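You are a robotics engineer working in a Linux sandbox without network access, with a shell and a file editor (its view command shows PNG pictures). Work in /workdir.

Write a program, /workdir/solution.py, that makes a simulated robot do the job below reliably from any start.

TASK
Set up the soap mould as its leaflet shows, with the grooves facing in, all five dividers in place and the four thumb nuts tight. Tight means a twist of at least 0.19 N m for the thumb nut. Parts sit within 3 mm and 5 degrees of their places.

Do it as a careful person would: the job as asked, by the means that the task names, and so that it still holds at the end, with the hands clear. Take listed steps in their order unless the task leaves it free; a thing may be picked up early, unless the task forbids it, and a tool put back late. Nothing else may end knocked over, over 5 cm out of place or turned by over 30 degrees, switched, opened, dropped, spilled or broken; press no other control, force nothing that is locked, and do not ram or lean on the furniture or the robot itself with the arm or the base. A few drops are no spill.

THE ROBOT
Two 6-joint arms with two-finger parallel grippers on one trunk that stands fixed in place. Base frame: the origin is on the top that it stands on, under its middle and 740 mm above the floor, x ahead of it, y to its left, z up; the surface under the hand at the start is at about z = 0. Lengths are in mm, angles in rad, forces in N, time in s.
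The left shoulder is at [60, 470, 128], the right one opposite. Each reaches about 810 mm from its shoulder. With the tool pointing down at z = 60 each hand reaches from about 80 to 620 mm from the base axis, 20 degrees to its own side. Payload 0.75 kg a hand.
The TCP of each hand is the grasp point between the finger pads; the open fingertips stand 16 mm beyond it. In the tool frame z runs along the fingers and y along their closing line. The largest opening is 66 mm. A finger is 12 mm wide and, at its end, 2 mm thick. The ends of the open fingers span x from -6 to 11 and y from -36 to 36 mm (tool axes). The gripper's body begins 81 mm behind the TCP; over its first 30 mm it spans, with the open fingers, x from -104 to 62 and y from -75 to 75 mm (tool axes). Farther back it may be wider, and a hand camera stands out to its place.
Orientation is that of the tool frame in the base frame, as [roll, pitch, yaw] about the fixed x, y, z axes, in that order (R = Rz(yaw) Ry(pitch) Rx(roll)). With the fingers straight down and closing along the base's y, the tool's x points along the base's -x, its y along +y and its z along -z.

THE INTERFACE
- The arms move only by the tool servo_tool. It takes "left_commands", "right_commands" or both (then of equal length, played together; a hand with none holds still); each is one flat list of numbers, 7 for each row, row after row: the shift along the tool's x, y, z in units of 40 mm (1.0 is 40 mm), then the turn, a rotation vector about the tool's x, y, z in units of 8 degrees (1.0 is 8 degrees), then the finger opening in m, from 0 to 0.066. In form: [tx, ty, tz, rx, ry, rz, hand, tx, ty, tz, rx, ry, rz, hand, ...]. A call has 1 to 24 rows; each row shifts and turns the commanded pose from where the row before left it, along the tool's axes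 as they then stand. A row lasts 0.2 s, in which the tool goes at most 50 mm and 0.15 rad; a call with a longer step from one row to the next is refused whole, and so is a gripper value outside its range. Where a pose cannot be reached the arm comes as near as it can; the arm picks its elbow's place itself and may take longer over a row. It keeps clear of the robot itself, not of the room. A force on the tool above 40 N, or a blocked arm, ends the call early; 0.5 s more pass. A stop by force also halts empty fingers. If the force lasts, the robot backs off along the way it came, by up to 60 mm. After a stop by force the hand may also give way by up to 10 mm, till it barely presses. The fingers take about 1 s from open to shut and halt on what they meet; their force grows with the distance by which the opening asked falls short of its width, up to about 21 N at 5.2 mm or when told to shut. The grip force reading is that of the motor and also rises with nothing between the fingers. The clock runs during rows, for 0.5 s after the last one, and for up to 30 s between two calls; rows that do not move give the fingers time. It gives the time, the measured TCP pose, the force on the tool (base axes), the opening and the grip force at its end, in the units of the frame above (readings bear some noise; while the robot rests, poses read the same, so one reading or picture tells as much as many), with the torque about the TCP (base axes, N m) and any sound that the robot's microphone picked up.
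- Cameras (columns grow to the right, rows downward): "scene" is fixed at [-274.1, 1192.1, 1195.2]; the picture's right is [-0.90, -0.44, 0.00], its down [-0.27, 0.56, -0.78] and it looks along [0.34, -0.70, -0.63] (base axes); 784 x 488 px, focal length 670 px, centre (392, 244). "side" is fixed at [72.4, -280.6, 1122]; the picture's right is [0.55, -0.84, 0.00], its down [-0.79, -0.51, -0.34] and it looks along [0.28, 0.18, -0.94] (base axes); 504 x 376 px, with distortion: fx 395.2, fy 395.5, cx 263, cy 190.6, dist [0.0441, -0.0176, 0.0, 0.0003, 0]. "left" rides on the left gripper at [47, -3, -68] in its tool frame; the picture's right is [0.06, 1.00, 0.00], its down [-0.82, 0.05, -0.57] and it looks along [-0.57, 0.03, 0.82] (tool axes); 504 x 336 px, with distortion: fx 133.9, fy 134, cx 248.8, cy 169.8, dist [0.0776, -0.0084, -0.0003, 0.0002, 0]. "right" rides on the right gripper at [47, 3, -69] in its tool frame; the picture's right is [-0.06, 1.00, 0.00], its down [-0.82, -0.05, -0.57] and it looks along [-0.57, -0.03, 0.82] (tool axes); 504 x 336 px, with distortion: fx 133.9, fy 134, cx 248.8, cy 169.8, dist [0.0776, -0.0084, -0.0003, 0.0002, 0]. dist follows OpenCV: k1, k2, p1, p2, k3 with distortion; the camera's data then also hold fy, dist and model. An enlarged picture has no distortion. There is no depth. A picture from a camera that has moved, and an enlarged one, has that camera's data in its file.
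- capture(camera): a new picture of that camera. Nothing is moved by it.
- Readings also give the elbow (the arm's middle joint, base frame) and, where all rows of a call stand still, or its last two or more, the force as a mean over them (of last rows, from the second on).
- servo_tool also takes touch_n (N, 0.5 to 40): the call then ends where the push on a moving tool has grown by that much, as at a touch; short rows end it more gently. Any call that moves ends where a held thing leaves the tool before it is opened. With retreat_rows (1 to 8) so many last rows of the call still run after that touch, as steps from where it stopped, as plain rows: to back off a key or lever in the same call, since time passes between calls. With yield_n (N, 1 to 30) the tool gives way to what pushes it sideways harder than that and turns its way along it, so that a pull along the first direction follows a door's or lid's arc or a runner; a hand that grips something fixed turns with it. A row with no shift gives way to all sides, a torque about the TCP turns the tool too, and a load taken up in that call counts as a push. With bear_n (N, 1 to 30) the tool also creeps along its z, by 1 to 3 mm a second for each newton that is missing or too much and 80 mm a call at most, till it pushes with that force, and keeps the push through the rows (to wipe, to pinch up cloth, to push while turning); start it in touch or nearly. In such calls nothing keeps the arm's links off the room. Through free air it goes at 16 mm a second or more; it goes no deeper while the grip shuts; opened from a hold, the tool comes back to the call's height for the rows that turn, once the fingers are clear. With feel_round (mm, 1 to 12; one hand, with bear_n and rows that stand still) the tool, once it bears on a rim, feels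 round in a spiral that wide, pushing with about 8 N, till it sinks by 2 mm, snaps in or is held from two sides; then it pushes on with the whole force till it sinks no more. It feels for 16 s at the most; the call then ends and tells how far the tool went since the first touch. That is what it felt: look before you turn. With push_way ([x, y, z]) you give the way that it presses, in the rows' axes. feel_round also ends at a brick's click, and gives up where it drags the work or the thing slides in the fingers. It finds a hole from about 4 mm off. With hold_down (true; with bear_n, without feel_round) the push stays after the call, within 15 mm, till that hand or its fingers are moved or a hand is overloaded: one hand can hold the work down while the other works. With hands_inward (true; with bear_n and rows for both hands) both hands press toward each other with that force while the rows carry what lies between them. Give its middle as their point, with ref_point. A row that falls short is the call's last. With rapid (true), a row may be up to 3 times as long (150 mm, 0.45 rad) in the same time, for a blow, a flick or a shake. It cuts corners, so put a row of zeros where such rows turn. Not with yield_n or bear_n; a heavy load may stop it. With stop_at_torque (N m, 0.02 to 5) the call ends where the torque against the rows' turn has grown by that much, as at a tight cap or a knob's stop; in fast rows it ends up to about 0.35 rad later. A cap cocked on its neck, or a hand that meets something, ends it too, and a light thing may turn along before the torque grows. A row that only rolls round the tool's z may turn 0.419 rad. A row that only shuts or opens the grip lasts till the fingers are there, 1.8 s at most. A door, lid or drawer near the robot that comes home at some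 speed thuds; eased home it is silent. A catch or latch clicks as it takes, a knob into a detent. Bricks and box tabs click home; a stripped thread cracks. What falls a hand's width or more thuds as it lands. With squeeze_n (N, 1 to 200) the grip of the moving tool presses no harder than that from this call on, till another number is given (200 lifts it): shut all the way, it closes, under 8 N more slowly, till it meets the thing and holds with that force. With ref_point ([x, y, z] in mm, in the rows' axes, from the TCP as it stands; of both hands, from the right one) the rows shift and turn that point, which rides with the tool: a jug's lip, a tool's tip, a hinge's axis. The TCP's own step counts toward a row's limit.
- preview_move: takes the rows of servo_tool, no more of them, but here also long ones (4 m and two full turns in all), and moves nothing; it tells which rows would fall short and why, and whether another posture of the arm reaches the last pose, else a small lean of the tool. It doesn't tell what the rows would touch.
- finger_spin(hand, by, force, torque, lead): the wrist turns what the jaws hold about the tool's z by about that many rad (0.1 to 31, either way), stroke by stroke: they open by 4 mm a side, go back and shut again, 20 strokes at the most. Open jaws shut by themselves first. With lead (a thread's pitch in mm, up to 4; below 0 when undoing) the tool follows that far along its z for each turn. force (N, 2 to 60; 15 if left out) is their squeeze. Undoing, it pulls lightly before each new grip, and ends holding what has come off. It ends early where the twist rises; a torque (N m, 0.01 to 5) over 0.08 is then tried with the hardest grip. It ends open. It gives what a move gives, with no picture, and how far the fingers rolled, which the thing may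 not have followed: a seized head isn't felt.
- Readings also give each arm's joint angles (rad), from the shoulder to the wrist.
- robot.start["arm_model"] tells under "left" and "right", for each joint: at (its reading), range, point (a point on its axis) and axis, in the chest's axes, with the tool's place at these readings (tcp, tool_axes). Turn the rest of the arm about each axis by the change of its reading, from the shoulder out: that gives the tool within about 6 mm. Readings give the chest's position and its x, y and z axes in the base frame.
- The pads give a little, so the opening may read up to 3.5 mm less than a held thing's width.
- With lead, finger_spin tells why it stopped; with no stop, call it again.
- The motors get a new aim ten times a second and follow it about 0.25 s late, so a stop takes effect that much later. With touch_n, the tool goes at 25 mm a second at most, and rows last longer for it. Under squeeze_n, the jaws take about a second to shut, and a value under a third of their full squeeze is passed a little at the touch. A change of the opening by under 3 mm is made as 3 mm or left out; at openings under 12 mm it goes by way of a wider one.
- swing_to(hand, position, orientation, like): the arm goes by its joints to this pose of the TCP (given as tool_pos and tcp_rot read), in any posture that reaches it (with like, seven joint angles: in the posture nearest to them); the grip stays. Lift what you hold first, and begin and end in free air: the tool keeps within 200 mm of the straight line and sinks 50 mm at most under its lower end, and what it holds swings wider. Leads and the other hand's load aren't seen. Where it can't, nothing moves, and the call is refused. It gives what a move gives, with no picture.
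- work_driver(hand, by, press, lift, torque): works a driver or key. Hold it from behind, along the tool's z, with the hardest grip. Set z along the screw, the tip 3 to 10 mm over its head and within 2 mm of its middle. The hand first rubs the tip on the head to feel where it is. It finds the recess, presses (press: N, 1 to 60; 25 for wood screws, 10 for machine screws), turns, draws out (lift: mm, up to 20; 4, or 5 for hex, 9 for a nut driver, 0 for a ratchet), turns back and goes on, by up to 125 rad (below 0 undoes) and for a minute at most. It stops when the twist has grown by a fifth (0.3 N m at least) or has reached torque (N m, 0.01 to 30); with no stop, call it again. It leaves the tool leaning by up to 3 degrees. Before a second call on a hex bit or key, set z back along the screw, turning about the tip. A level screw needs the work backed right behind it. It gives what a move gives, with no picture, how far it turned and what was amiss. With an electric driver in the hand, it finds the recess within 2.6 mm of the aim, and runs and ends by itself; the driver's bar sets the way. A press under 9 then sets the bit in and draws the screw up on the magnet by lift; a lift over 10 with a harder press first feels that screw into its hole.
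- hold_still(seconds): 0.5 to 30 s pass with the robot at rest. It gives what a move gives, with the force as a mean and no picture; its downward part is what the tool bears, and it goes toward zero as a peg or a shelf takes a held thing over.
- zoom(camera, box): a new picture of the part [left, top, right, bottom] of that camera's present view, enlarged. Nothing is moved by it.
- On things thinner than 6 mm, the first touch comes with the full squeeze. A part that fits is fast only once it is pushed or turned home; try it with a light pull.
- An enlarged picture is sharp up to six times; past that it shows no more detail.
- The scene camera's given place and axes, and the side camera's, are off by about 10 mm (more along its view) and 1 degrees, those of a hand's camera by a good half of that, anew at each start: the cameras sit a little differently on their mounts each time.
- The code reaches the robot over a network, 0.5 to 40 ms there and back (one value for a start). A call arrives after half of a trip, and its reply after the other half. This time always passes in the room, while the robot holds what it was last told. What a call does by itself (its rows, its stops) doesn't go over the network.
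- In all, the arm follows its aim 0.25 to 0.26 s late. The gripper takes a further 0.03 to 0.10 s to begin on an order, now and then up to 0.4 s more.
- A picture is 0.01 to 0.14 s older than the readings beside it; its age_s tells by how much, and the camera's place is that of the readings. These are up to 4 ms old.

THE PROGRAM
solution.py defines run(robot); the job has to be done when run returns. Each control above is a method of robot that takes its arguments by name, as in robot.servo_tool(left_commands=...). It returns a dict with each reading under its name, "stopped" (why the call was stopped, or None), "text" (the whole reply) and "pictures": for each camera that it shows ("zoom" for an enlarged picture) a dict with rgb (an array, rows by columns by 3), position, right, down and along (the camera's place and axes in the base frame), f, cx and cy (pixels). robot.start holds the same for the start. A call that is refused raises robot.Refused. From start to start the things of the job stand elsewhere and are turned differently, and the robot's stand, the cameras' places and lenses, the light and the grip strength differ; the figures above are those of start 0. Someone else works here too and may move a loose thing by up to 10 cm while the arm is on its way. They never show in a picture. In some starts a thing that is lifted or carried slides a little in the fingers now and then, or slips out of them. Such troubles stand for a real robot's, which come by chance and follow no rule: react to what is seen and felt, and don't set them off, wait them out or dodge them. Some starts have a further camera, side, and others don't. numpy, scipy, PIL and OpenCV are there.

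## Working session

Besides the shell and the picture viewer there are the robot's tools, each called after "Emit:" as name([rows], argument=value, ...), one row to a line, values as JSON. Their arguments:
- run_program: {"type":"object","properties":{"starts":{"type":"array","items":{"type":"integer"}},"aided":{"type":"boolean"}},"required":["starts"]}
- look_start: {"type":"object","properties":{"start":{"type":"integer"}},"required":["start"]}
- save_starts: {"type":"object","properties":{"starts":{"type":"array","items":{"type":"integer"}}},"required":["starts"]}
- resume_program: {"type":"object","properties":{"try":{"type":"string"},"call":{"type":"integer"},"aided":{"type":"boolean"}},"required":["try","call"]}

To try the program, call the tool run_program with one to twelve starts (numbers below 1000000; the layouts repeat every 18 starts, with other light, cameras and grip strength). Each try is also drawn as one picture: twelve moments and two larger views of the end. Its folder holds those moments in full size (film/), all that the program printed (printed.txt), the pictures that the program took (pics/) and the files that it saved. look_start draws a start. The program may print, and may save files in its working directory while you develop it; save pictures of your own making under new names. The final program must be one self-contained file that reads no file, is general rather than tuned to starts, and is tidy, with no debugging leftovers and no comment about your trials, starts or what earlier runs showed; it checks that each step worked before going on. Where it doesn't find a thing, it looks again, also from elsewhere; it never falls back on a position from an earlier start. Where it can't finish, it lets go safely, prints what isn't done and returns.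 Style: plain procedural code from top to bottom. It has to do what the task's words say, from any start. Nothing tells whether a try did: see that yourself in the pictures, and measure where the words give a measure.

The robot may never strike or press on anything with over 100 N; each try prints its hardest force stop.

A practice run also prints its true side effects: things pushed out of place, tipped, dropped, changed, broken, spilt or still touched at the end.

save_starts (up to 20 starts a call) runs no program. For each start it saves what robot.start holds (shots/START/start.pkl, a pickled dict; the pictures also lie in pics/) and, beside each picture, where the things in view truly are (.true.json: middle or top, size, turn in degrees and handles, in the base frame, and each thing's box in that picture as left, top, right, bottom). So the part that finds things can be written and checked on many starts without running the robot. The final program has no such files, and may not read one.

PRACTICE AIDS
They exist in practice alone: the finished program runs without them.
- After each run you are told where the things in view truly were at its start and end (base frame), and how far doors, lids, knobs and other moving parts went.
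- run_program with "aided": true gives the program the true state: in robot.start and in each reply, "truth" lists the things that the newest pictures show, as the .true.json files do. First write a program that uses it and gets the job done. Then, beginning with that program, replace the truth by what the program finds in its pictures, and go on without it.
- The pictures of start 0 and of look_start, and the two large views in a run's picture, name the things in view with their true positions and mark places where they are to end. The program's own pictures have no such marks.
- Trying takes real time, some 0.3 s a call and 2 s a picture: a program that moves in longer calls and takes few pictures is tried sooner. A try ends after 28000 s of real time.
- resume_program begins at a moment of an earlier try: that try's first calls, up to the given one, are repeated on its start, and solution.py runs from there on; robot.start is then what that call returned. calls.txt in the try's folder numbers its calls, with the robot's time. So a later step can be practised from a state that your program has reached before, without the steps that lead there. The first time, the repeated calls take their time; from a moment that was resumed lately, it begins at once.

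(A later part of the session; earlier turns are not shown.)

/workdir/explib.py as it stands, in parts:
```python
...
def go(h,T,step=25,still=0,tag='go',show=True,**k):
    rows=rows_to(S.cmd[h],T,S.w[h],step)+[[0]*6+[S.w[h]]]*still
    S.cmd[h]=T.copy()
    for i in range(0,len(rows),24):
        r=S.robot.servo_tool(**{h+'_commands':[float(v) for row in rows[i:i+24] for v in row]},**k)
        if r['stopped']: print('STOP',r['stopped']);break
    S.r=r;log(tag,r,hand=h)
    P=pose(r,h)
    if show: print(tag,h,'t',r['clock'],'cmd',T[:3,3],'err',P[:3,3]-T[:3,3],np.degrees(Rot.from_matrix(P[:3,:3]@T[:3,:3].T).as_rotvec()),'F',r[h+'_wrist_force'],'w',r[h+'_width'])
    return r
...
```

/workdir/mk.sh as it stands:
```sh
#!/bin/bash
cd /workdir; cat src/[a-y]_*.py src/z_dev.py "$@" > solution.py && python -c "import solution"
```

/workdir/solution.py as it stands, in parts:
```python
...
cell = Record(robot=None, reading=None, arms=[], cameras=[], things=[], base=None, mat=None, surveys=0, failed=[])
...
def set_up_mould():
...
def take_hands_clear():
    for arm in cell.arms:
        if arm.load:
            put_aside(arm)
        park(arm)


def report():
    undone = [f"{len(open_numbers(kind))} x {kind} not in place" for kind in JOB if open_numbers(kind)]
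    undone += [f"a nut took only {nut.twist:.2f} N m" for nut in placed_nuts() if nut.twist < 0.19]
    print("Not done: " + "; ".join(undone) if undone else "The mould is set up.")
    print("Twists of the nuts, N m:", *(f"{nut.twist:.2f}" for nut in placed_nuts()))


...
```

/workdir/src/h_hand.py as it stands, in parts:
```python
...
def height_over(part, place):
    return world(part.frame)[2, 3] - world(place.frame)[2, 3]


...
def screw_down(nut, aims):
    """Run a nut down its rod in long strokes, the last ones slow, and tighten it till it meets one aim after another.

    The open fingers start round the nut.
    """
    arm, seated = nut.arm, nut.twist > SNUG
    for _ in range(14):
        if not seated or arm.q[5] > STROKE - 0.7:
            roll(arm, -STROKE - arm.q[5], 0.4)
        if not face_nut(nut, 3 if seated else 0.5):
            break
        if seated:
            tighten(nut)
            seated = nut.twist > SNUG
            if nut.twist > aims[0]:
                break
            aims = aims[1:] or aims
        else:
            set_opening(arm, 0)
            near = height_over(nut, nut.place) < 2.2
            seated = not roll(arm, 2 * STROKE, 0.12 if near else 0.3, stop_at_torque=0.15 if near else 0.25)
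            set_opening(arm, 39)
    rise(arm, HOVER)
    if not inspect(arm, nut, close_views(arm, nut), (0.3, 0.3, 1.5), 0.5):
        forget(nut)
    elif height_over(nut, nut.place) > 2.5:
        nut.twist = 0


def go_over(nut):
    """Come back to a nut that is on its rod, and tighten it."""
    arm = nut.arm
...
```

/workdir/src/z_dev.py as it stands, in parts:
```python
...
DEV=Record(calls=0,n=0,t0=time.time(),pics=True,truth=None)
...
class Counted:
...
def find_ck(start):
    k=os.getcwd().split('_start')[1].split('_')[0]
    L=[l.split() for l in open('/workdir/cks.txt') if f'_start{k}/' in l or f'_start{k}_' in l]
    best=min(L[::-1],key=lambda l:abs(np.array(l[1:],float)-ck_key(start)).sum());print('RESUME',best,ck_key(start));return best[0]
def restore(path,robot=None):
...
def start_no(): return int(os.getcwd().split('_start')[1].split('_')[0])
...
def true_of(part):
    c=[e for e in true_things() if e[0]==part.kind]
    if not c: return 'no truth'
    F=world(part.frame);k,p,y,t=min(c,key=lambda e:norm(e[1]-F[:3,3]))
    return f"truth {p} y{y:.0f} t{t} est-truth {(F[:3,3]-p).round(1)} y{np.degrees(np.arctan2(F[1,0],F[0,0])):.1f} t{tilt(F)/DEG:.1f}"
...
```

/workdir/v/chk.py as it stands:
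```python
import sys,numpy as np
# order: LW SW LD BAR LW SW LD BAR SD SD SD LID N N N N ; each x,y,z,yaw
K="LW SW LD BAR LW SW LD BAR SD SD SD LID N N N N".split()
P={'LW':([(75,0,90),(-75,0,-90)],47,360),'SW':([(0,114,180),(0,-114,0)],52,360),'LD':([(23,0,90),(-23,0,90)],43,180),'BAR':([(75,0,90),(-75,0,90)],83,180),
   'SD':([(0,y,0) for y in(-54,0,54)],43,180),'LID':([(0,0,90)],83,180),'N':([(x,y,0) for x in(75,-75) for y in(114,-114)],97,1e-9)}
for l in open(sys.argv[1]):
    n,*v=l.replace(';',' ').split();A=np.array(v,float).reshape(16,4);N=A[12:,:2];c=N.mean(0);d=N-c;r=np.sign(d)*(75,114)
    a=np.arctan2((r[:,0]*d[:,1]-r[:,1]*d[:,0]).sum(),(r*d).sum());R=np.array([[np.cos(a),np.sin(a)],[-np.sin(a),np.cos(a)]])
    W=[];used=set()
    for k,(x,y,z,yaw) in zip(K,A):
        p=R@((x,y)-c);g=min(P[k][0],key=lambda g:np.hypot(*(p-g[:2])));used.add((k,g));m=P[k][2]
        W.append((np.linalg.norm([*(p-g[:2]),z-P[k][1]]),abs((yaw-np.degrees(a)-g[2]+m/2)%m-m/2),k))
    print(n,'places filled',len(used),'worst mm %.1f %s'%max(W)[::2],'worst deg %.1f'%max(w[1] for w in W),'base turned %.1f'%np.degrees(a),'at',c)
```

View /workdir/runs/030_start55/film.png

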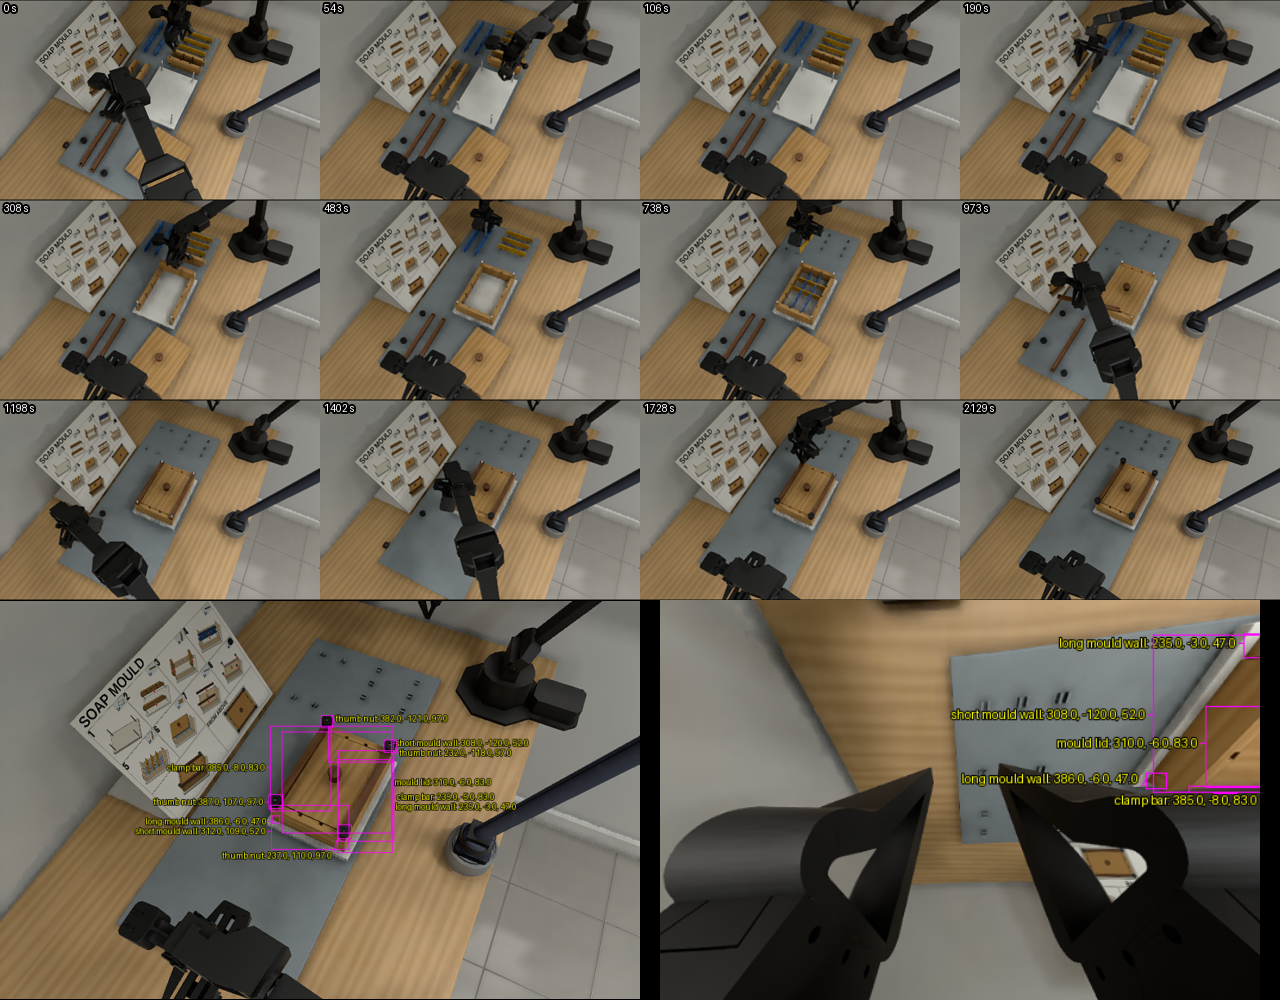

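Emit:
run_program(starts=[63,64,65,66,67,68,69,70,71])

```text
start 63: the program ran to its end; ended at 1867 s after 1631 calls; force stops 0; side effects: none; picture: runs/031_start63/film.png
truly, at the start (base frame, mm): long mould wall middle [460.0, -105.0, 30.0], turned -90.0 degrees; short mould wall middle [303.0, -283.0, 35.0], turned -180.0 degrees; long divider middle [460.0, -405.0, 26.0], turned -90.0 degrees; clamp bar middle [425.0, 190.0, 16.0], turned -90.0 degrees; long mould wall middle [518.0, -105.0, 30.0], turned 90.0 degrees; short mould wall middle [211.0, -387.0, 35.0], turned -87.0 degrees; long divider middle [518.0, -405.0, 26.0], turned -90.0 degrees; clamp bar middle [475.0, 190.0, 16.0], turned -90.0 degrees; short divider middle [310.0, -395.0, 26.0], turned 0.0 degrees; short divider middle [310.0, -447.0, 26.0], turned 0.0 degrees; short divider middle [310.0, -499.0, 26.0], turned 0.0 degrees; mould lid middle [237.0, 180.0, 32.0], turned 149.0 degrees; thumb nut middle [426.0, 345.0, 10.0], turned -22.0 degrees; thumb nut middle [557.0, 326.0, 18.0], turned 92.0 degrees; thumb nut middle [536.0, 265.0, 18.0], turned 14.0 degrees; thumb nut middle [532.0, 73.0, 18.0], turned 155.0 degrees
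truly, at the end (base frame, mm): long mould wall middle [381.0, -111.0, 47.0], turned 87.0 degrees; short mould wall middle [312.0, 7.0, 52.0], turned 177.0 degrees; long divider middle [329.0, -108.0, 43.0], turned 87.0 degrees; clamp bar middle [230.0, -104.0, 83.0], turned -93.0 degrees; long mould wall middle [231.0, -103.0, 47.0], turned -93.0 degrees; short mould wall middle [300.0, -221.0, 52.0], turned -3.0 degrees; long divider middle [283.0, -106.0, 43.0], turned -93.0 degrees; clamp bar middle [381.0, -110.0, 83.0], turned -93.0 degrees; short divider middle [303.0, -161.0, 43.0], turned -3.0 degrees; short divider middle [310.0, -53.0, 43.0], turned -3.0 degrees; short divider middle [306.0, -107.0, 43.0], turned -3.0 degrees; mould lid middle [307.0, -108.0, 83.0], turned -93.0 degrees; thumb nut middle [375.0, -224.0, 97.0], turned -149.0 degrees; thumb nut middle [236.0, 10.0, 97.0], turned 66.0 degrees; thumb nut middle [386.0, 3.0, 97.0], turned -180.0 degrees; thumb nut middle [226.0, -217.0, 97.0], turned 90.0 degrees
The mould is set up.
Twists of the nuts, N m: 0.28 0.29 0.32 0.33

start 64: the program ran to its end; ended at 1985 s after 1673 calls; force stops 0; side effects: none; picture: runs/031_start64/film.png
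truly, at the start (base frame, mm): long mould wall middle [460.0, -5.0, 30.0], turned -90.0 degrees; short mould wall middle [303.0, -183.0, 35.0], turned -180.0 degrees; long divider middle [460.0, -305.0, 26.0], turned -90.0 degrees; clamp bar middle [425.0, 290.0, 16.0], turned -90.0 degrees; long mould wall middle [518.0, -5.0, 30.0], turned 90.0 degrees; short mould wall middle [303.0, -233.0, 35.0], turned 0.0 degrees; long divider middle [518.0, -305.0, 26.0], turned -90.0 degrees; clamp bar middle [475.0, 290.0, 16.0], turned -90.0 degrees; short divider middle [310.0, -295.0, 26.0], turned 0.0 degrees; short divider middle [310.0, -347.0, 26.0], turned 0.0 degrees; short divider middle [310.0, -399.0, 26.0], turned 0.0 degrees; mould lid middle [254.0, 266.0, 32.0], turned 28.0 degrees; thumb nut middle [459.0, 452.0, 13.0], turned 2.0 degrees; thumb nut middle [545.0, 379.0, 18.0], turned -141.0 degrees; thumb nut middle [564.0, 258.0, 18.0], turned 78.0 degrees; thumb nut middle [543.0, 189.0, 18.0], turned 116.0 degrees
truly, at the end (base frame, mm): long mould wall middle [228.0, -8.0, 47.0], turned -91.0 degrees; short mould wall middle [305.0, 106.0, 52.0], turned 179.0 degrees; long divider middle [281.0, -8.0, 43.0], turned -91.0 degrees; clamp bar middle [379.0, -11.0, 83.0], turned -91.0 degrees; long mould wall middle [379.0, -10.0, 47.0], turned 89.0 degrees; short mould wall middle [301.0, -123.0, 52.0], turned -1.0 degrees; long divider middle [327.0, -9.0, 43.0], turned -91.0 degrees; clamp bar middle [229.0, -8.0, 83.0], turned 89.0 degrees; short divider middle [302.0, -63.0, 43.0], turned -1.0 degrees; short divider middle [304.0, -9.0, 43.0], turned -1.0 degrees; short divider middle [305.0, 46.0, 43.0], turned -1.0 degrees; mould lid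 middle [303.0, -8.0, 83.0], turned 89.0 degrees; thumb nut middle [227.0, -121.0, 97.0], turned 105.0 degrees; thumb nut middle [381.0, 104.0, 97.0], turned 10.0 degrees; thumb nut middle [231.0, 107.0, 97.0], turned 31.0 degrees; thumb nut middle [377.0, -124.0, 97.0], turned 135.0 degrees
The mould is set up.
Twists of the nuts, N m: 0.28 0.32 0.40 0.38

start 65: the program ran to its end; ended at 2070 s after 1786 calls; force stops 0; side effects: none; picture: runs/031_start65/film.png
truly, at the start (base frame, mm): long mould wall middle [460.0, 45.0, 30.0], turned -90.0 degrees; short mould wall middle [303.0, -133.0, 35.0], turned -180.0 degrees; long divider middle [460.0, -255.0, 26.0], turned -90.0 degrees; clamp bar middle [425.0, 340.0, 16.0], turned -90.0 degrees; long mould wall middle [518.0, 45.0, 30.0], turned 90.0 degrees; short mould wall middle [351.0, -188.0, 35.0], turned 6.0 degrees; long divider middle [518.0, -255.0, 26.0], turned -90.0 degrees; clamp bar middle [475.0, 340.0, 16.0], turned -90.0 degrees; short divider middle [310.0, -245.0, 26.0], turned 0.0 degrees; short divider middle [310.0, -297.0, 26.0], turned 0.0 degrees; short divider middle [310.0, -349.0, 26.0], turned 0.0 degrees; mould lid middle [276.0, 371.0, 32.0], turned -18.0 degrees; thumb nut middle [576.0, 323.0, 10.0], turned 179.0 degrees; thumb nut middle [530.0, 370.0, 18.0], turned -90.0 degrees; thumb nut middle [551.0, 460.0, 18.0], turned -151.0 degrees; thumb nut middle [530.0, 250.0, 18.0], turned -90.0 degrees
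truly, at the end (base frame, mm): long mould wall middle [224.0, 61.0, 47.0], turned -95.0 degrees; short mould wall middle [311.0, 169.0, 52.0], turned 175.0 degrees; long divider middle [277.0, 56.0, 43.0], turned 85.0 degrees; clamp bar middle [373.0, 48.0, 83.0], turned 85.0 degrees; long mould wall middle [375.0, 48.0, 47.0], turned 85.0 degrees; short mould wall middle [289.0, -60.0, 52.0], turned -5.0 degrees; long divider middle [323.0, 52.0, 43.0], turned -95.0 degrees; clamp bar middle [224.0, 62.0, 83.0], turned -96.0 degrees; short divider middle [295.0, 0.0, 43.0], turned -5.0 degrees; short divider middle [305.0, 108.0, 43.0], turned -5.0 degrees; short divider middle [301.0, 54.0, 43.0], turned -5.0 degrees; mould lid middle [300.0, 55.0, 83.0], turned 85.0 degrees; thumb nut middle [363.0, -66.0, 97.0], turned 130.0 degrees; thumb nut middle [236.0, 175.0, 97.0], turned 38.0 degrees; thumb nut middle [385.0, 161.0, 97.0], turned 30.0 degrees; thumb nut middle [214.0, -52.0, 97.0], turned -178.0 degrees
Not done: a nut took only 0.00 N m
Twists of the nuts, N m: 0.38 0.00 0.36 0.32

start 66: the program ran to its end; ended at 2072 s after 1764 calls; force stops 0; side effects: none; picture: runs/031_start66/film.png
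truly, at the start (base frame, mm): long mould wall middle [460.0, -5.0, 30.0], turned -90.0 degrees; short mould wall middle [275.0, -184.0, 35.0], turned -1.0 degrees; long divider middle [460.0, -305.0, 26.0], turned -90.0 degrees; clamp bar middle [437.0, 316.0, 16.0], turned 93.0 degrees; long mould wall middle [522.0, 18.0, 30.0], turned -103.0 degrees; short mould wall middle [303.0, -233.0, 35.0], turned 0.0 degrees; long divider middle [518.0, -305.0, 26.0], turned -90.0 degrees; clamp bar middle [475.0, 290.0, 16.0], turned -90.0 degrees; short divider middle [310.0, -295.0, 26.0], turned 0.0 degrees; short divider middle [310.0, -347.0, 26.0], turned 0.0 degrees; short divider middle [310.0, -399.0, 26.0], turned 0.0 degrees; mould lid middle [272.0, 307.0, 32.0], turned 101.0 degrees; thumb nut middle [523.0, 431.0, 18.0], turned 8.0 degrees; thumb nut middle [530.0, 320.0, 18.0], turned -90.0 degrees; thumb nut middle [580.0, 281.0, 8.0], turned 98.0 degrees; thumb nut middle [530.0, 200.0, 18.0], turned -90.0 degrees
truly, at the end (base frame, mm): long mould wall middle [232.0, -4.0, 47.0], turned -93.0 degrees; short mould wall middle [314.0, 107.0, 52.0], turned 177.0 degrees; long divider middle [331.0, -8.0, 43.0], turned -93.0 degrees; clamp bar middle [384.0, -12.0, 83.0], turned 87.0 degrees; long mould wall middle [383.0, -11.0, 47.0], turned 87.0 degrees; short mould wall middle [301.0, -122.0, 52.0], turned -3.0 degrees; long divider middle [285.0, -6.0, 43.0], turned -93.0 degrees; clamp bar middle [233.0, -4.0, 83.0], turned 87.0 degrees; short divider middle [305.0, -61.0, 43.0], turned -3.0 degrees; short divider middle [308.0, -7.0, 43.0], turned -3.0 degrees; short divider middle [311.0, 47.0, 43.0], turned 177.0 degrees; mould lid middle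 [308.0, -6.0, 83.0], turned 87.0 degrees; thumb nut middle [389.0, 103.0, 97.0], turned -8.0 degrees; thumb nut middle [239.0, 111.0, 97.0], turned 24.0 degrees; thumb nut middle [227.0, -117.0, 97.0], turned 95.0 degrees; thumb nut middle [377.0, -125.0, 97.0], turned -76.0 degrees
The mould is set up.
Twists of the nuts, N m: 0.41 0.35 0.29 0.31

start 67: the program ran to its end; ended at 2079 s after 1760 calls; force stops 0; side effects: none; picture: runs/031_start67/film.png
truly, at the start (base frame, mm): long mould wall middle [465.0, -51.0, 30.0], turned 95.0 degrees; short mould wall middle [303.0, -183.0, 35.0], turned -180.0 degrees; long divider middle [460.0, -305.0, 26.0], turned -90.0 degrees; clamp bar middle [425.0, 290.0, 16.0], turned -90.0 degrees; long mould wall middle [518.0, -5.0, 30.0], turned 90.0 degrees; short mould wall middle [338.0, -249.0, 35.0], turned 7.0 degrees; long divider middle [518.0, -305.0, 26.0], turned -90.0 degrees; clamp bar middle [475.0, 290.0, 16.0], turned -90.0 degrees; short divider middle [310.0, -295.0, 26.0], turned 0.0 degrees; short divider middle [310.0, -347.0, 26.0], turned 0.0 degrees; short divider middle [310.0, -399.0, 26.0], turned 0.0 degrees; mould lid middle [269.0, 366.0, 32.0], turned 67.0 degrees; thumb nut middle [484.0, 444.0, 12.0], turned -6.0 degrees; thumb nut middle [440.0, 451.0, 11.0], turned -157.0 degrees; thumb nut middle [580.0, 353.0, 8.0], turned 146.0 degrees; thumb nut middle [530.0, 200.0, 18.0], turned -90.0 degrees
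truly, at the end (base frame, mm): long mould wall middle [383.0, -6.0, 47.0], turned 89.0 degrees; short mould wall middle [309.0, 109.0, 52.0], turned 179.0 degrees; long divider middle [285.0, -5.0, 43.0], turned -91.0 degrees; clamp bar middle [231.0, -4.0, 83.0], turned 89.0 degrees; long mould wall middle [232.0, -4.0, 47.0], turned -91.0 degrees; short mould wall middle [306.0, -120.0, 52.0], turned -1.0 degrees; long divider middle [331.0, -5.0, 43.0], turned -91.0 degrees; clamp bar middle [381.0, -6.0, 83.0], turned -91.0 degrees; short divider middle [307.0, -60.0, 43.0], turned -1.0 degrees; short divider middle [309.0, 50.0, 43.0], turned -1.0 degrees; short divider middle [308.0, -5.0, 43.0], turned -1.0 degrees; mould lid middle [306.0, -6.0, 83.0], turned 89.0 degrees; thumb nut middle [231.0, -119.0, 97.0], turned 27.0 degrees; thumb nut middle [381.0, -121.0, 97.0], turned -58.0 degrees; thumb nut middle [383.0, 107.0, 97.0], turned 178.0 degrees; thumb nut middle [233.0, 109.0, 97.0], turned -117.0 degrees
The mould is set up.
Twists of the nuts, N m: 0.32 0.37 0.36 0.30

start 68: the program ran to its end; ended at 2039 s after 1726 calls; force stops 0; side effects: none; picture: runs/031_start68/film.png
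truly, at the start (base frame, mm): long mould wall middle [460.0, -5.0, 30.0], turned -90.0 degrees; short mould wall middle [303.0, -183.0, 35.0], turned -180.0 degrees; long divider middle [460.0, -305.0, 26.0], turned -90.0 degrees; clamp bar middle [382.0, 288.0, 16.0], turned -100.0 degrees; long mould wall middle [518.0, -5.0, 30.0], turned 90.0 degrees; short mould wall middle [303.0, -233.0, 35.0], turned 0.0 degrees; long divider middle [518.0, -305.0, 26.0], turned -90.0 degrees; clamp bar middle [475.0, 290.0, 16.0], turned -90.0 degrees; short divider middle [310.0, -295.0, 26.0], turned 0.0 degrees; short divider middle [310.0, -347.0, 26.0], turned 0.0 degrees; short divider middle [310.0, -399.0, 26.0], turned 0.0 degrees; mould lid middle [207.0, 300.0, 32.0], turned -159.0 degrees; thumb nut middle [581.0, 399.0, 13.0], turned -86.0 degrees; thumb nut middle [519.0, 379.0, 18.0], turned -117.0 degrees; thumb nut middle [530.0, 260.0, 18.0], turned -90.0 degrees; thumb nut middle [519.0, 173.0, 18.0], turned -144.0 degrees
truly, at the end (base frame, mm): long mould wall middle [235.0, -4.0, 47.0], turned -90.0 degrees; short mould wall middle [310.0, -120.0, 52.0], turned 0.0 degrees; long divider middle [288.0, -5.0, 43.0], turned -90.0 degrees; clamp bar middle [236.0, -4.0, 83.0], turned 90.0 degrees; long mould wall middle [386.0, -5.0, 47.0], turned 90.0 degrees; short mould wall middle [311.0, 110.0, 52.0], turned 180.0 degrees; long divider middle [334.0, -5.0, 43.0], turned -90.0 degrees; clamp bar middle [386.0, -6.0, 83.0], turned 90.0 degrees; short divider middle [310.0, -59.0, 43.0], turned 180.0 degrees; short divider middle [312.0, 49.0, 43.0], turned 0.0 degrees; short divider middle [310.0, -5.0, 43.0], turned 180.0 degrees; mould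 lid middle [310.0, -7.0, 83.0], turned -90.0 degrees; thumb nut middle [236.0, -119.0, 97.0], turned 2.0 degrees; thumb nut middle [236.0, 109.0, 97.0], turned 25.0 degrees; thumb nut middle [386.0, -119.0, 97.0], turned 49.0 degrees; thumb nut middle [386.0, 109.0, 97.0], turned -6.0 degrees
A bar slipped out of the fingers.
A bar is not where it should be; looking for it again.
The mould is set up.
Twists of the nuts, N m: 0.32 0.29 0.29 0.27

start 69: the program ran to its end; ended at 2001 s after 1670 calls; force stops 0; side effects: none; picture: runs/031_start69/film.png
truly, at the start (base frame, mm): long mould wall middle [460.0, -5.0, 30.0], turned -90.0 degrees; short mould wall middle [315.0, -168.0, 35.0], turned 6.0 degrees; long divider middle [460.0, -305.0, 26.0], turned -90.0 degrees; clamp bar middle [425.0, 290.0, 16.0], turned -90.0 degrees; long mould wall middle [491.0, -221.0, 30.0], turned -89.0 degrees; short mould wall middle [339.0, -441.0, 35.0], turned 1.0 degrees; long divider middle [518.0, -305.0, 26.0], turned -90.0 degrees; clamp bar middle [475.0, 447.0, 15.0], turned -93.0 degrees; short divider middle [310.0, -295.0, 26.0], turned 0.0 degrees; short divider middle [310.0, -347.0, 26.0], turned 0.0 degrees; short divider middle [310.0, -399.0, 26.0], turned 0.0 degrees; mould lid middle [252.0, 302.0, 32.0], turned -11.0 degrees; thumb nut middle [530.0, 380.0, 18.0], turned -90.0 degrees; thumb nut middle [377.0, 162.0, 18.0], turned 147.0 degrees; thumb nut middle [588.0, 259.0, 8.0], turned -180.0 degrees; thumb nut middle [530.0, 200.0, 18.0], turned -90.0 degrees
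truly, at the end (base frame, mm): long mould wall middle [383.0, -7.0, 47.0], turned 89.0 degrees; short mould wall middle [311.0, 109.0, 52.0], turned 179.0 degrees; long divider middle [332.0, -6.0, 43.0], turned -91.0 degrees; clamp bar middle [383.0, -8.0, 83.0], turned -91.0 degrees; long mould wall middle [233.0, -4.0, 47.0], turned -91.0 degrees; short mould wall middle [306.0, -120.0, 52.0], turned -1.0 degrees; long divider middle [286.0, -5.0, 43.0], turned -91.0 degrees; clamp bar middle [232.0, -3.0, 83.0], turned 89.0 degrees; short divider middle [307.0, -60.0, 43.0], turned -1.0 degrees; short divider middle [308.0, -6.0, 43.0], turned -1.0 degrees; short divider middle [310.0, 49.0, 43.0], turned 179.0 degrees; mould lid middle [308.0, -5.0, 83.0], turned -91.0 degrees; thumb nut middle [385.0, 107.0, 97.0], turned -17.0 degrees; thumb nut middle [235.0, 110.0, 97.0], turned 3.0 degrees; thumb nut middle [380.0, -121.0, 97.0], turned -156.0 degrees; thumb nut middle [230.0, -118.0, 97.0], turned -29.0 degrees
The mould is set up.
Twists of the nuts, N m: 0.39 0.36 0.30 0.37

start 70: the program ran to its end; ended at 2055 s after 1735 calls; force stops 0; side effects: none; picture: runs/031_start70/film.png
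truly, at the start (base frame, mm): long mould wall middle [469.0, -145.0, 30.0], turned 96.0 degrees; short mould wall middle [303.0, -283.0, 35.0], turned -180.0 degrees; long divider middle [460.0, -405.0, 26.0], turned -90.0 degrees; clamp bar middle [425.0, 190.0, 16.0], turned -90.0 degrees; long mould wall middle [518.0, -105.0, 30.0], turned 90.0 degrees; short mould wall middle [238.0, -346.0, 35.0], turned 164.0 degrees; long divider middle [518.0, -405.0, 26.0], turned -90.0 degrees; clamp bar middle [569.0, 349.0, 6.0], turned -39.0 degrees; short divider middle [310.0, -395.0, 26.0], turned 0.0 degrees; short divider middle [310.0, -447.0, 26.0], turned 0.0 degrees; short divider middle [310.0, -499.0, 26.0], turned 0.0 degrees; mould lid middle [230.0, 238.0, 32.0], turned 161.0 degrees; thumb nut middle [575.0, 144.0, 10.0], turned 72.0 degrees; thumb nut middle [576.0, 227.0, 10.0], turned -105.0 degrees; thumb nut middle [470.0, 186.0, 18.0], turned -8.0 degrees; thumb nut middle [524.0, 59.0, 18.0], turned 162.0 degrees
truly, at the end (base frame, mm): long mould wall middle [229.0, -102.0, 47.0], turned -87.0 degrees; short mould wall middle [310.0, -212.0, 52.0], turned 3.0 degrees; long divider middle [281.0, -99.0, 43.0], turned 93.0 degrees; clamp bar middle [230.0, -102.0, 83.0], turned -87.0 degrees; long mould wall middle [379.0, -93.0, 47.0], turned 93.0 degrees; short mould wall middle [297.0, 17.0, 52.0], turned -177.0 degrees; long divider middle [327.0, -97.0, 43.0], turned -87.0 degrees; clamp bar middle [379.0, -93.0, 83.0], turned -87.0 degrees; short divider middle [307.0, -152.0, 43.0], turned 3.0 degrees; short divider middle [302.0, -44.0, 43.0], turned 3.0 degrees; short divider middle [304.0, -98.0, 43.0], turned 3.0 degrees;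 mould lid middle [305.0, -98.0, 83.0], turned 93.0 degrees; thumb nut middle [373.0, 20.0, 97.0], turned 32.0 degrees; thumb nut middle [385.0, -207.0, 97.0], turned -38.0 degrees; thumb nut middle [223.0, 12.0, 97.0], turned 119.0 degrees; thumb nut middle [235.0, -216.0, 97.0], turned 161.0 degrees
The mould is set up.
Twists of the nuts, N m: 0.28 0.30 0.27 0.25

start 71: the program ran to its end; ended at 2012 s after 1742 calls; force stops 0; side effects: none; picture: runs/031_start71/film.png
truly, at the start (base frame, mm): long mould wall middle [460.0, -105.0, 30.0], turned -90.0 degrees; short mould wall middle [303.0, -283.0, 35.0], turned -180.0 degrees; long divider middle [460.0, -405.0, 26.0], turned -90.0 degrees; clamp bar middle [425.0, 190.0, 16.0], turned -90.0 degrees; long mould wall middle [518.0, -105.0, 30.0], turned 90.0 degrees; short mould wall middle [413.0, -581.0, 8.0], turned 9.0 degrees; long divider middle [518.0, -405.0, 26.0], turned -90.0 degrees; clamp bar middle [475.0, 190.0, 16.0], turned -90.0 degrees; short divider middle [310.0, -395.0, 26.0], turned 0.0 degrees; short divider middle [310.0, -447.0, 26.0], turned 0.0 degrees; short divider middle [310.0, -499.0, 26.0], turned 0.0 degrees; mould lid middle [212.0, 224.0, 32.0], turned 1.0 degrees; thumb nut middle [530.0, 280.0, 18.0], turned -90.0 degrees; thumb nut middle [389.0, 84.0, 18.0], turned 83.0 degrees; thumb nut middle [551.0, 325.0, 18.0], turned 85.0 degrees; thumb nut middle [522.0, 46.0, 18.0], turned 10.0 degrees
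truly, at the end (base frame, mm): long mould wall middle [230.0, -106.0, 47.0], turned -90.0 degrees; short mould wall middle [303.0, -220.0, 52.0], turned -1.0 degrees; long divider middle [281.0, -105.0, 43.0], turned 89.0 degrees; clamp bar middle [230.0, -105.0, 83.0], turned -91.0 degrees; long mould wall middle [380.0, -106.0, 47.0], turned 89.0 degrees; short mould wall middle [305.0, 9.0, 52.0], turned 179.0 degrees; long divider middle [327.0, -106.0, 43.0], turned -91.0 degrees; clamp bar middle [380.0, -106.0, 83.0], turned -90.0 degrees; short divider middle [304.0, -160.0, 43.0], turned 180.0 degrees; short divider middle [304.0, -106.0, 43.0], turned 180.0 degrees; short divider middle [305.0, -51.0, 43.0], turned 0.0 degrees; mould lid middle [306.0, -106.0, 83.0], turned 89.0 degrees; thumb nut middle [231.0, 9.0, 97.0], turned 39.0 degrees; thumb nut middle [378.0, -221.0, 97.0], turned -99.0 degrees; thumb nut middle [381.0, 7.0, 97.0], turned -174.0 degrees; thumb nut middle [228.0, -219.0, 97.0], turned 94.0 degrees
The mould is set up.
Twists of the nuts, N m: 0.38 0.46 0.43 0.36
```

```bash
cd /workdir; cat > v/e031.txt <<'EOF'
63 381 -111 47 87;312 7 52 177;329 -108 43 87;230 -104 83 -93;231 -103 47 -93;300 -221 52 -3;283 -106 43 -93;381 -110 83 -93;303 -161 43 -3;310 -53 43 -3;306 -107 43 -3;307 -108 83 -93;375 -224 97 0;236 10 97 0;386 3 97 0;226 -217 97 0
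64 228 -8 47 -91;305 106 52 179;281 -8 43 -91;379 -11 83 -91;379 -10 47 89;301 -123 52 -1;327 -9 43 -91;229 -8 83 89;302 -63 43 -1;304 -9 43 -1;305 46 43 -1;303 -8 83 89;227 -121 97 0;381 104 97 0;231 107 97 0;377 -124 97 0
65 224 61 47 -95;311 169 52 175;277 56 43 85;373 48 83 85;375 48 47 85;289 -60 52 -5;323 52 43 -95;224 62 83 -96;295 0 43 -5;305 108 43 -5;301 54 43 -5;300 55 83 85;363 -66 97 0;236 175 97 0;385 161 97 0;214 -52 97 0
66 232 -4 47 -93;314 107 52 177;331 -8 43 -93;384 -12 83 87;383 -11 47 87;301 -122 52 -3;285 -6 43 -93;233 -4 83 87;305 -61 43 -3;308 -7 43 -3;311 47 43 177;308 -6 83 87;389 103 97 0;239 111 97 0;227 -117 97 0;377 -125 97 0
67 383 -6 47 89;309 109 52 179;285 -5 43 -91;231 -4 83 89;232 -4 47 -91;306 -120 52 -1;331 -5 43 -91;381 -6 83 -91;307 -60 43 -1;309 50 43 -1;308 -5 43 -1;306 -6 83 89;231 -119 97 0;381 -121 97 0;383 107 97 0;233 109 97 0
68 235 -4 47 -90;310 -120 52 0;288 -5 43 -90;236 -4 83 90;386 -5 47 90;311 110 52 180;334 -5 43 -90;386 -6 83 90;310 -59 43 180;312 49 43 0;310 -5 43 180;310 -7 83 -90;236 -119 97 0;236 109 97 0;386 -119 97 0;386 109 97 0
69 383 -7 47 89;311 109 52 179;332 -6 43 -91;383 -8 83 -91;233 -4 47 -91;306 -120 52 -1;286 -5 43 -91;232 -3 83 89;307 -60 43 -1;308 -6 43 -1;310 49 43 179;308 -5 83 -91;385 107 97 0;235 110 97 0;380 -121 97 0;230 -118 97 0
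70 229 -102 47 -87;310 -212 52 3;281 -99 43 93;230 -102 83 -87;379 -93 47 93;297 17 52 -177;327 -97 43 -87;379 -93 83 -87;307 -152 43 3;302 -44 43 3;304 -98 43 3;305 -98 83 93;373 20 97 0;385 -207 97 0;223 12 97 0;235 -216 97 0
71 230 -106 47 -90;303 -220 52 -1;281 -105 43 89;230 -105 83 -91;380 -106 47 89;305 9 52 179;327 -106 43 -91;380 -106 83 -90;304 -160 43 180;304 -106 43 180;305 -51 43 0;306 -106 83 89;231 9 97 0;378 -221 97 0;381 7 97 0;228 -219 97 0
EOF
python v/chk.py v/e031.txt; ls runs/031_start65; ls runs/031_start65/pics | wc -l; ls runs/031_start65/pics | tail -8; awk '{print $4}' runs/031_start65/calls.txt | tail -420 | sed 's/servo_tool/s/;s/zoom/z/' | tr -d '\n'
```

```text
63 places filled 16 worst mm 1.7 SD worst deg 0.3 base turned -2.7 at [ 305.75 -107.  ]
64 places filled 16 worst mm 1.3 LW worst deg 0.0 base turned -1.0 at [304.   -8.5]
65 places filled 16 worst mm 1.6 SD worst deg 0.5 base turned -5.5 at [299.5  54.5]
66 places filled 16 worst mm 1.5 SW worst deg 0.0 base turned -3.0 at [308.  -7.]
67 places filled 16 worst mm 2.5 SD worst deg 0.4 base turned -0.6 at [307.  -6.]
68 places filled 16 worst mm 2.2 LID worst deg 0.0 base turned 0.0 at [311.  -5.]
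69 places filled 16 worst mm 1.5 LD worst deg 0.2 base turned -1.2 at [307.5  -5.5]
70 places filled 16 worst mm 1.3 SW worst deg 0.1 base turned 3.1 at [304.   -97.75]
71 places filled 16 worst mm 1.5 LID worst deg 0.8 base turned -0.8 at [ 304.5 -106. ]
calls.txt
film
film.png
pics
printed.txt
solution.py
1914
993_zoom.json
993_zoom.png
994_zoom.json
994_zoom.png
995_zoom.json
995_zoom.png
996_zoom.json
996_zoom.png
szzssssssszzssssssssssssszzzzzssszzzzzszzsssszzzzzsszzzzzsszzzzzssssszzszzszzsssssszzzzzszzsssszzzzzszzzzzsszzzzzsszzzzzssszzsssssszzsssszzssssszzsssszzsssssszzssssssszzssssssszzsssssssszzsssssssssssssssssszzzzzssssszzzzzsszzssssssssssszzzzzszzzzzssszzsssszzsssssssssssszzzzzsszzzzzsszzssssssssssssssszzzzzssszzzzzsszzsssssssssssszzzzzssszzzzzssszzsssssssszzsssssssssssssszzzzzsszzzzzssszzsssssssszzsssssssssssssszzzzzss
```

View /workdir/runs/031_start65/film.png

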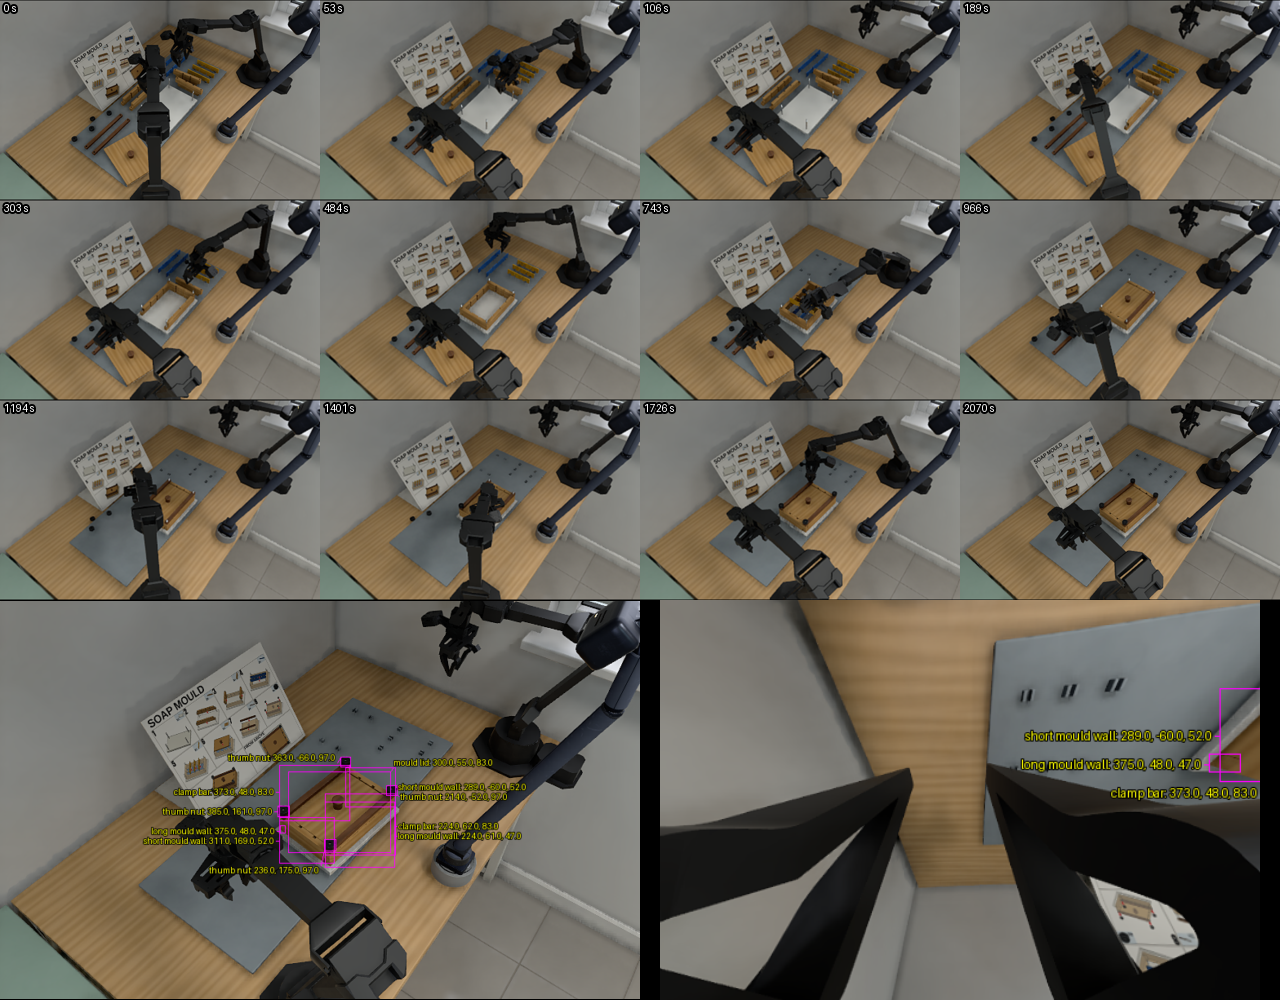

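```bash
cd /workdir; python - <<'EOF'
f='src/h_hand.py';s=open(f).read()
a='''        nut.twist = 0


def go_over'''
assert s.count(a)==1
open(f,'w').write(s.replace(a,'''        nut.twist = 0
    print("   NUT HEIGHT", round(height_over(nut, nut.place), 1), true_of(nut))  #D


def go_over'''))
EOF
cat > main_mix.py <<'EOF'
_run=run
def run(robot):
    robot=Counted(robot)
    if start_no()>=1000: robot.start={**robot.start,'pictures':{k:v for k,v in robot.start['pictures'].items() if k!='side'}}
    try:
        if robot.start['clock']>1:
            restore(find_ck(robot.start),robot);set_up_mould();take_hands_clear();report()
        else: _run(robot)
    finally:
        print('END call',DEV.calls,'t',cell.reading['clock'],'real',round(time.time()-DEV.t0),'cpu',round(time.process_time()))
EOF
./mk.sh main_mix.py
```

```text
(no output)
```

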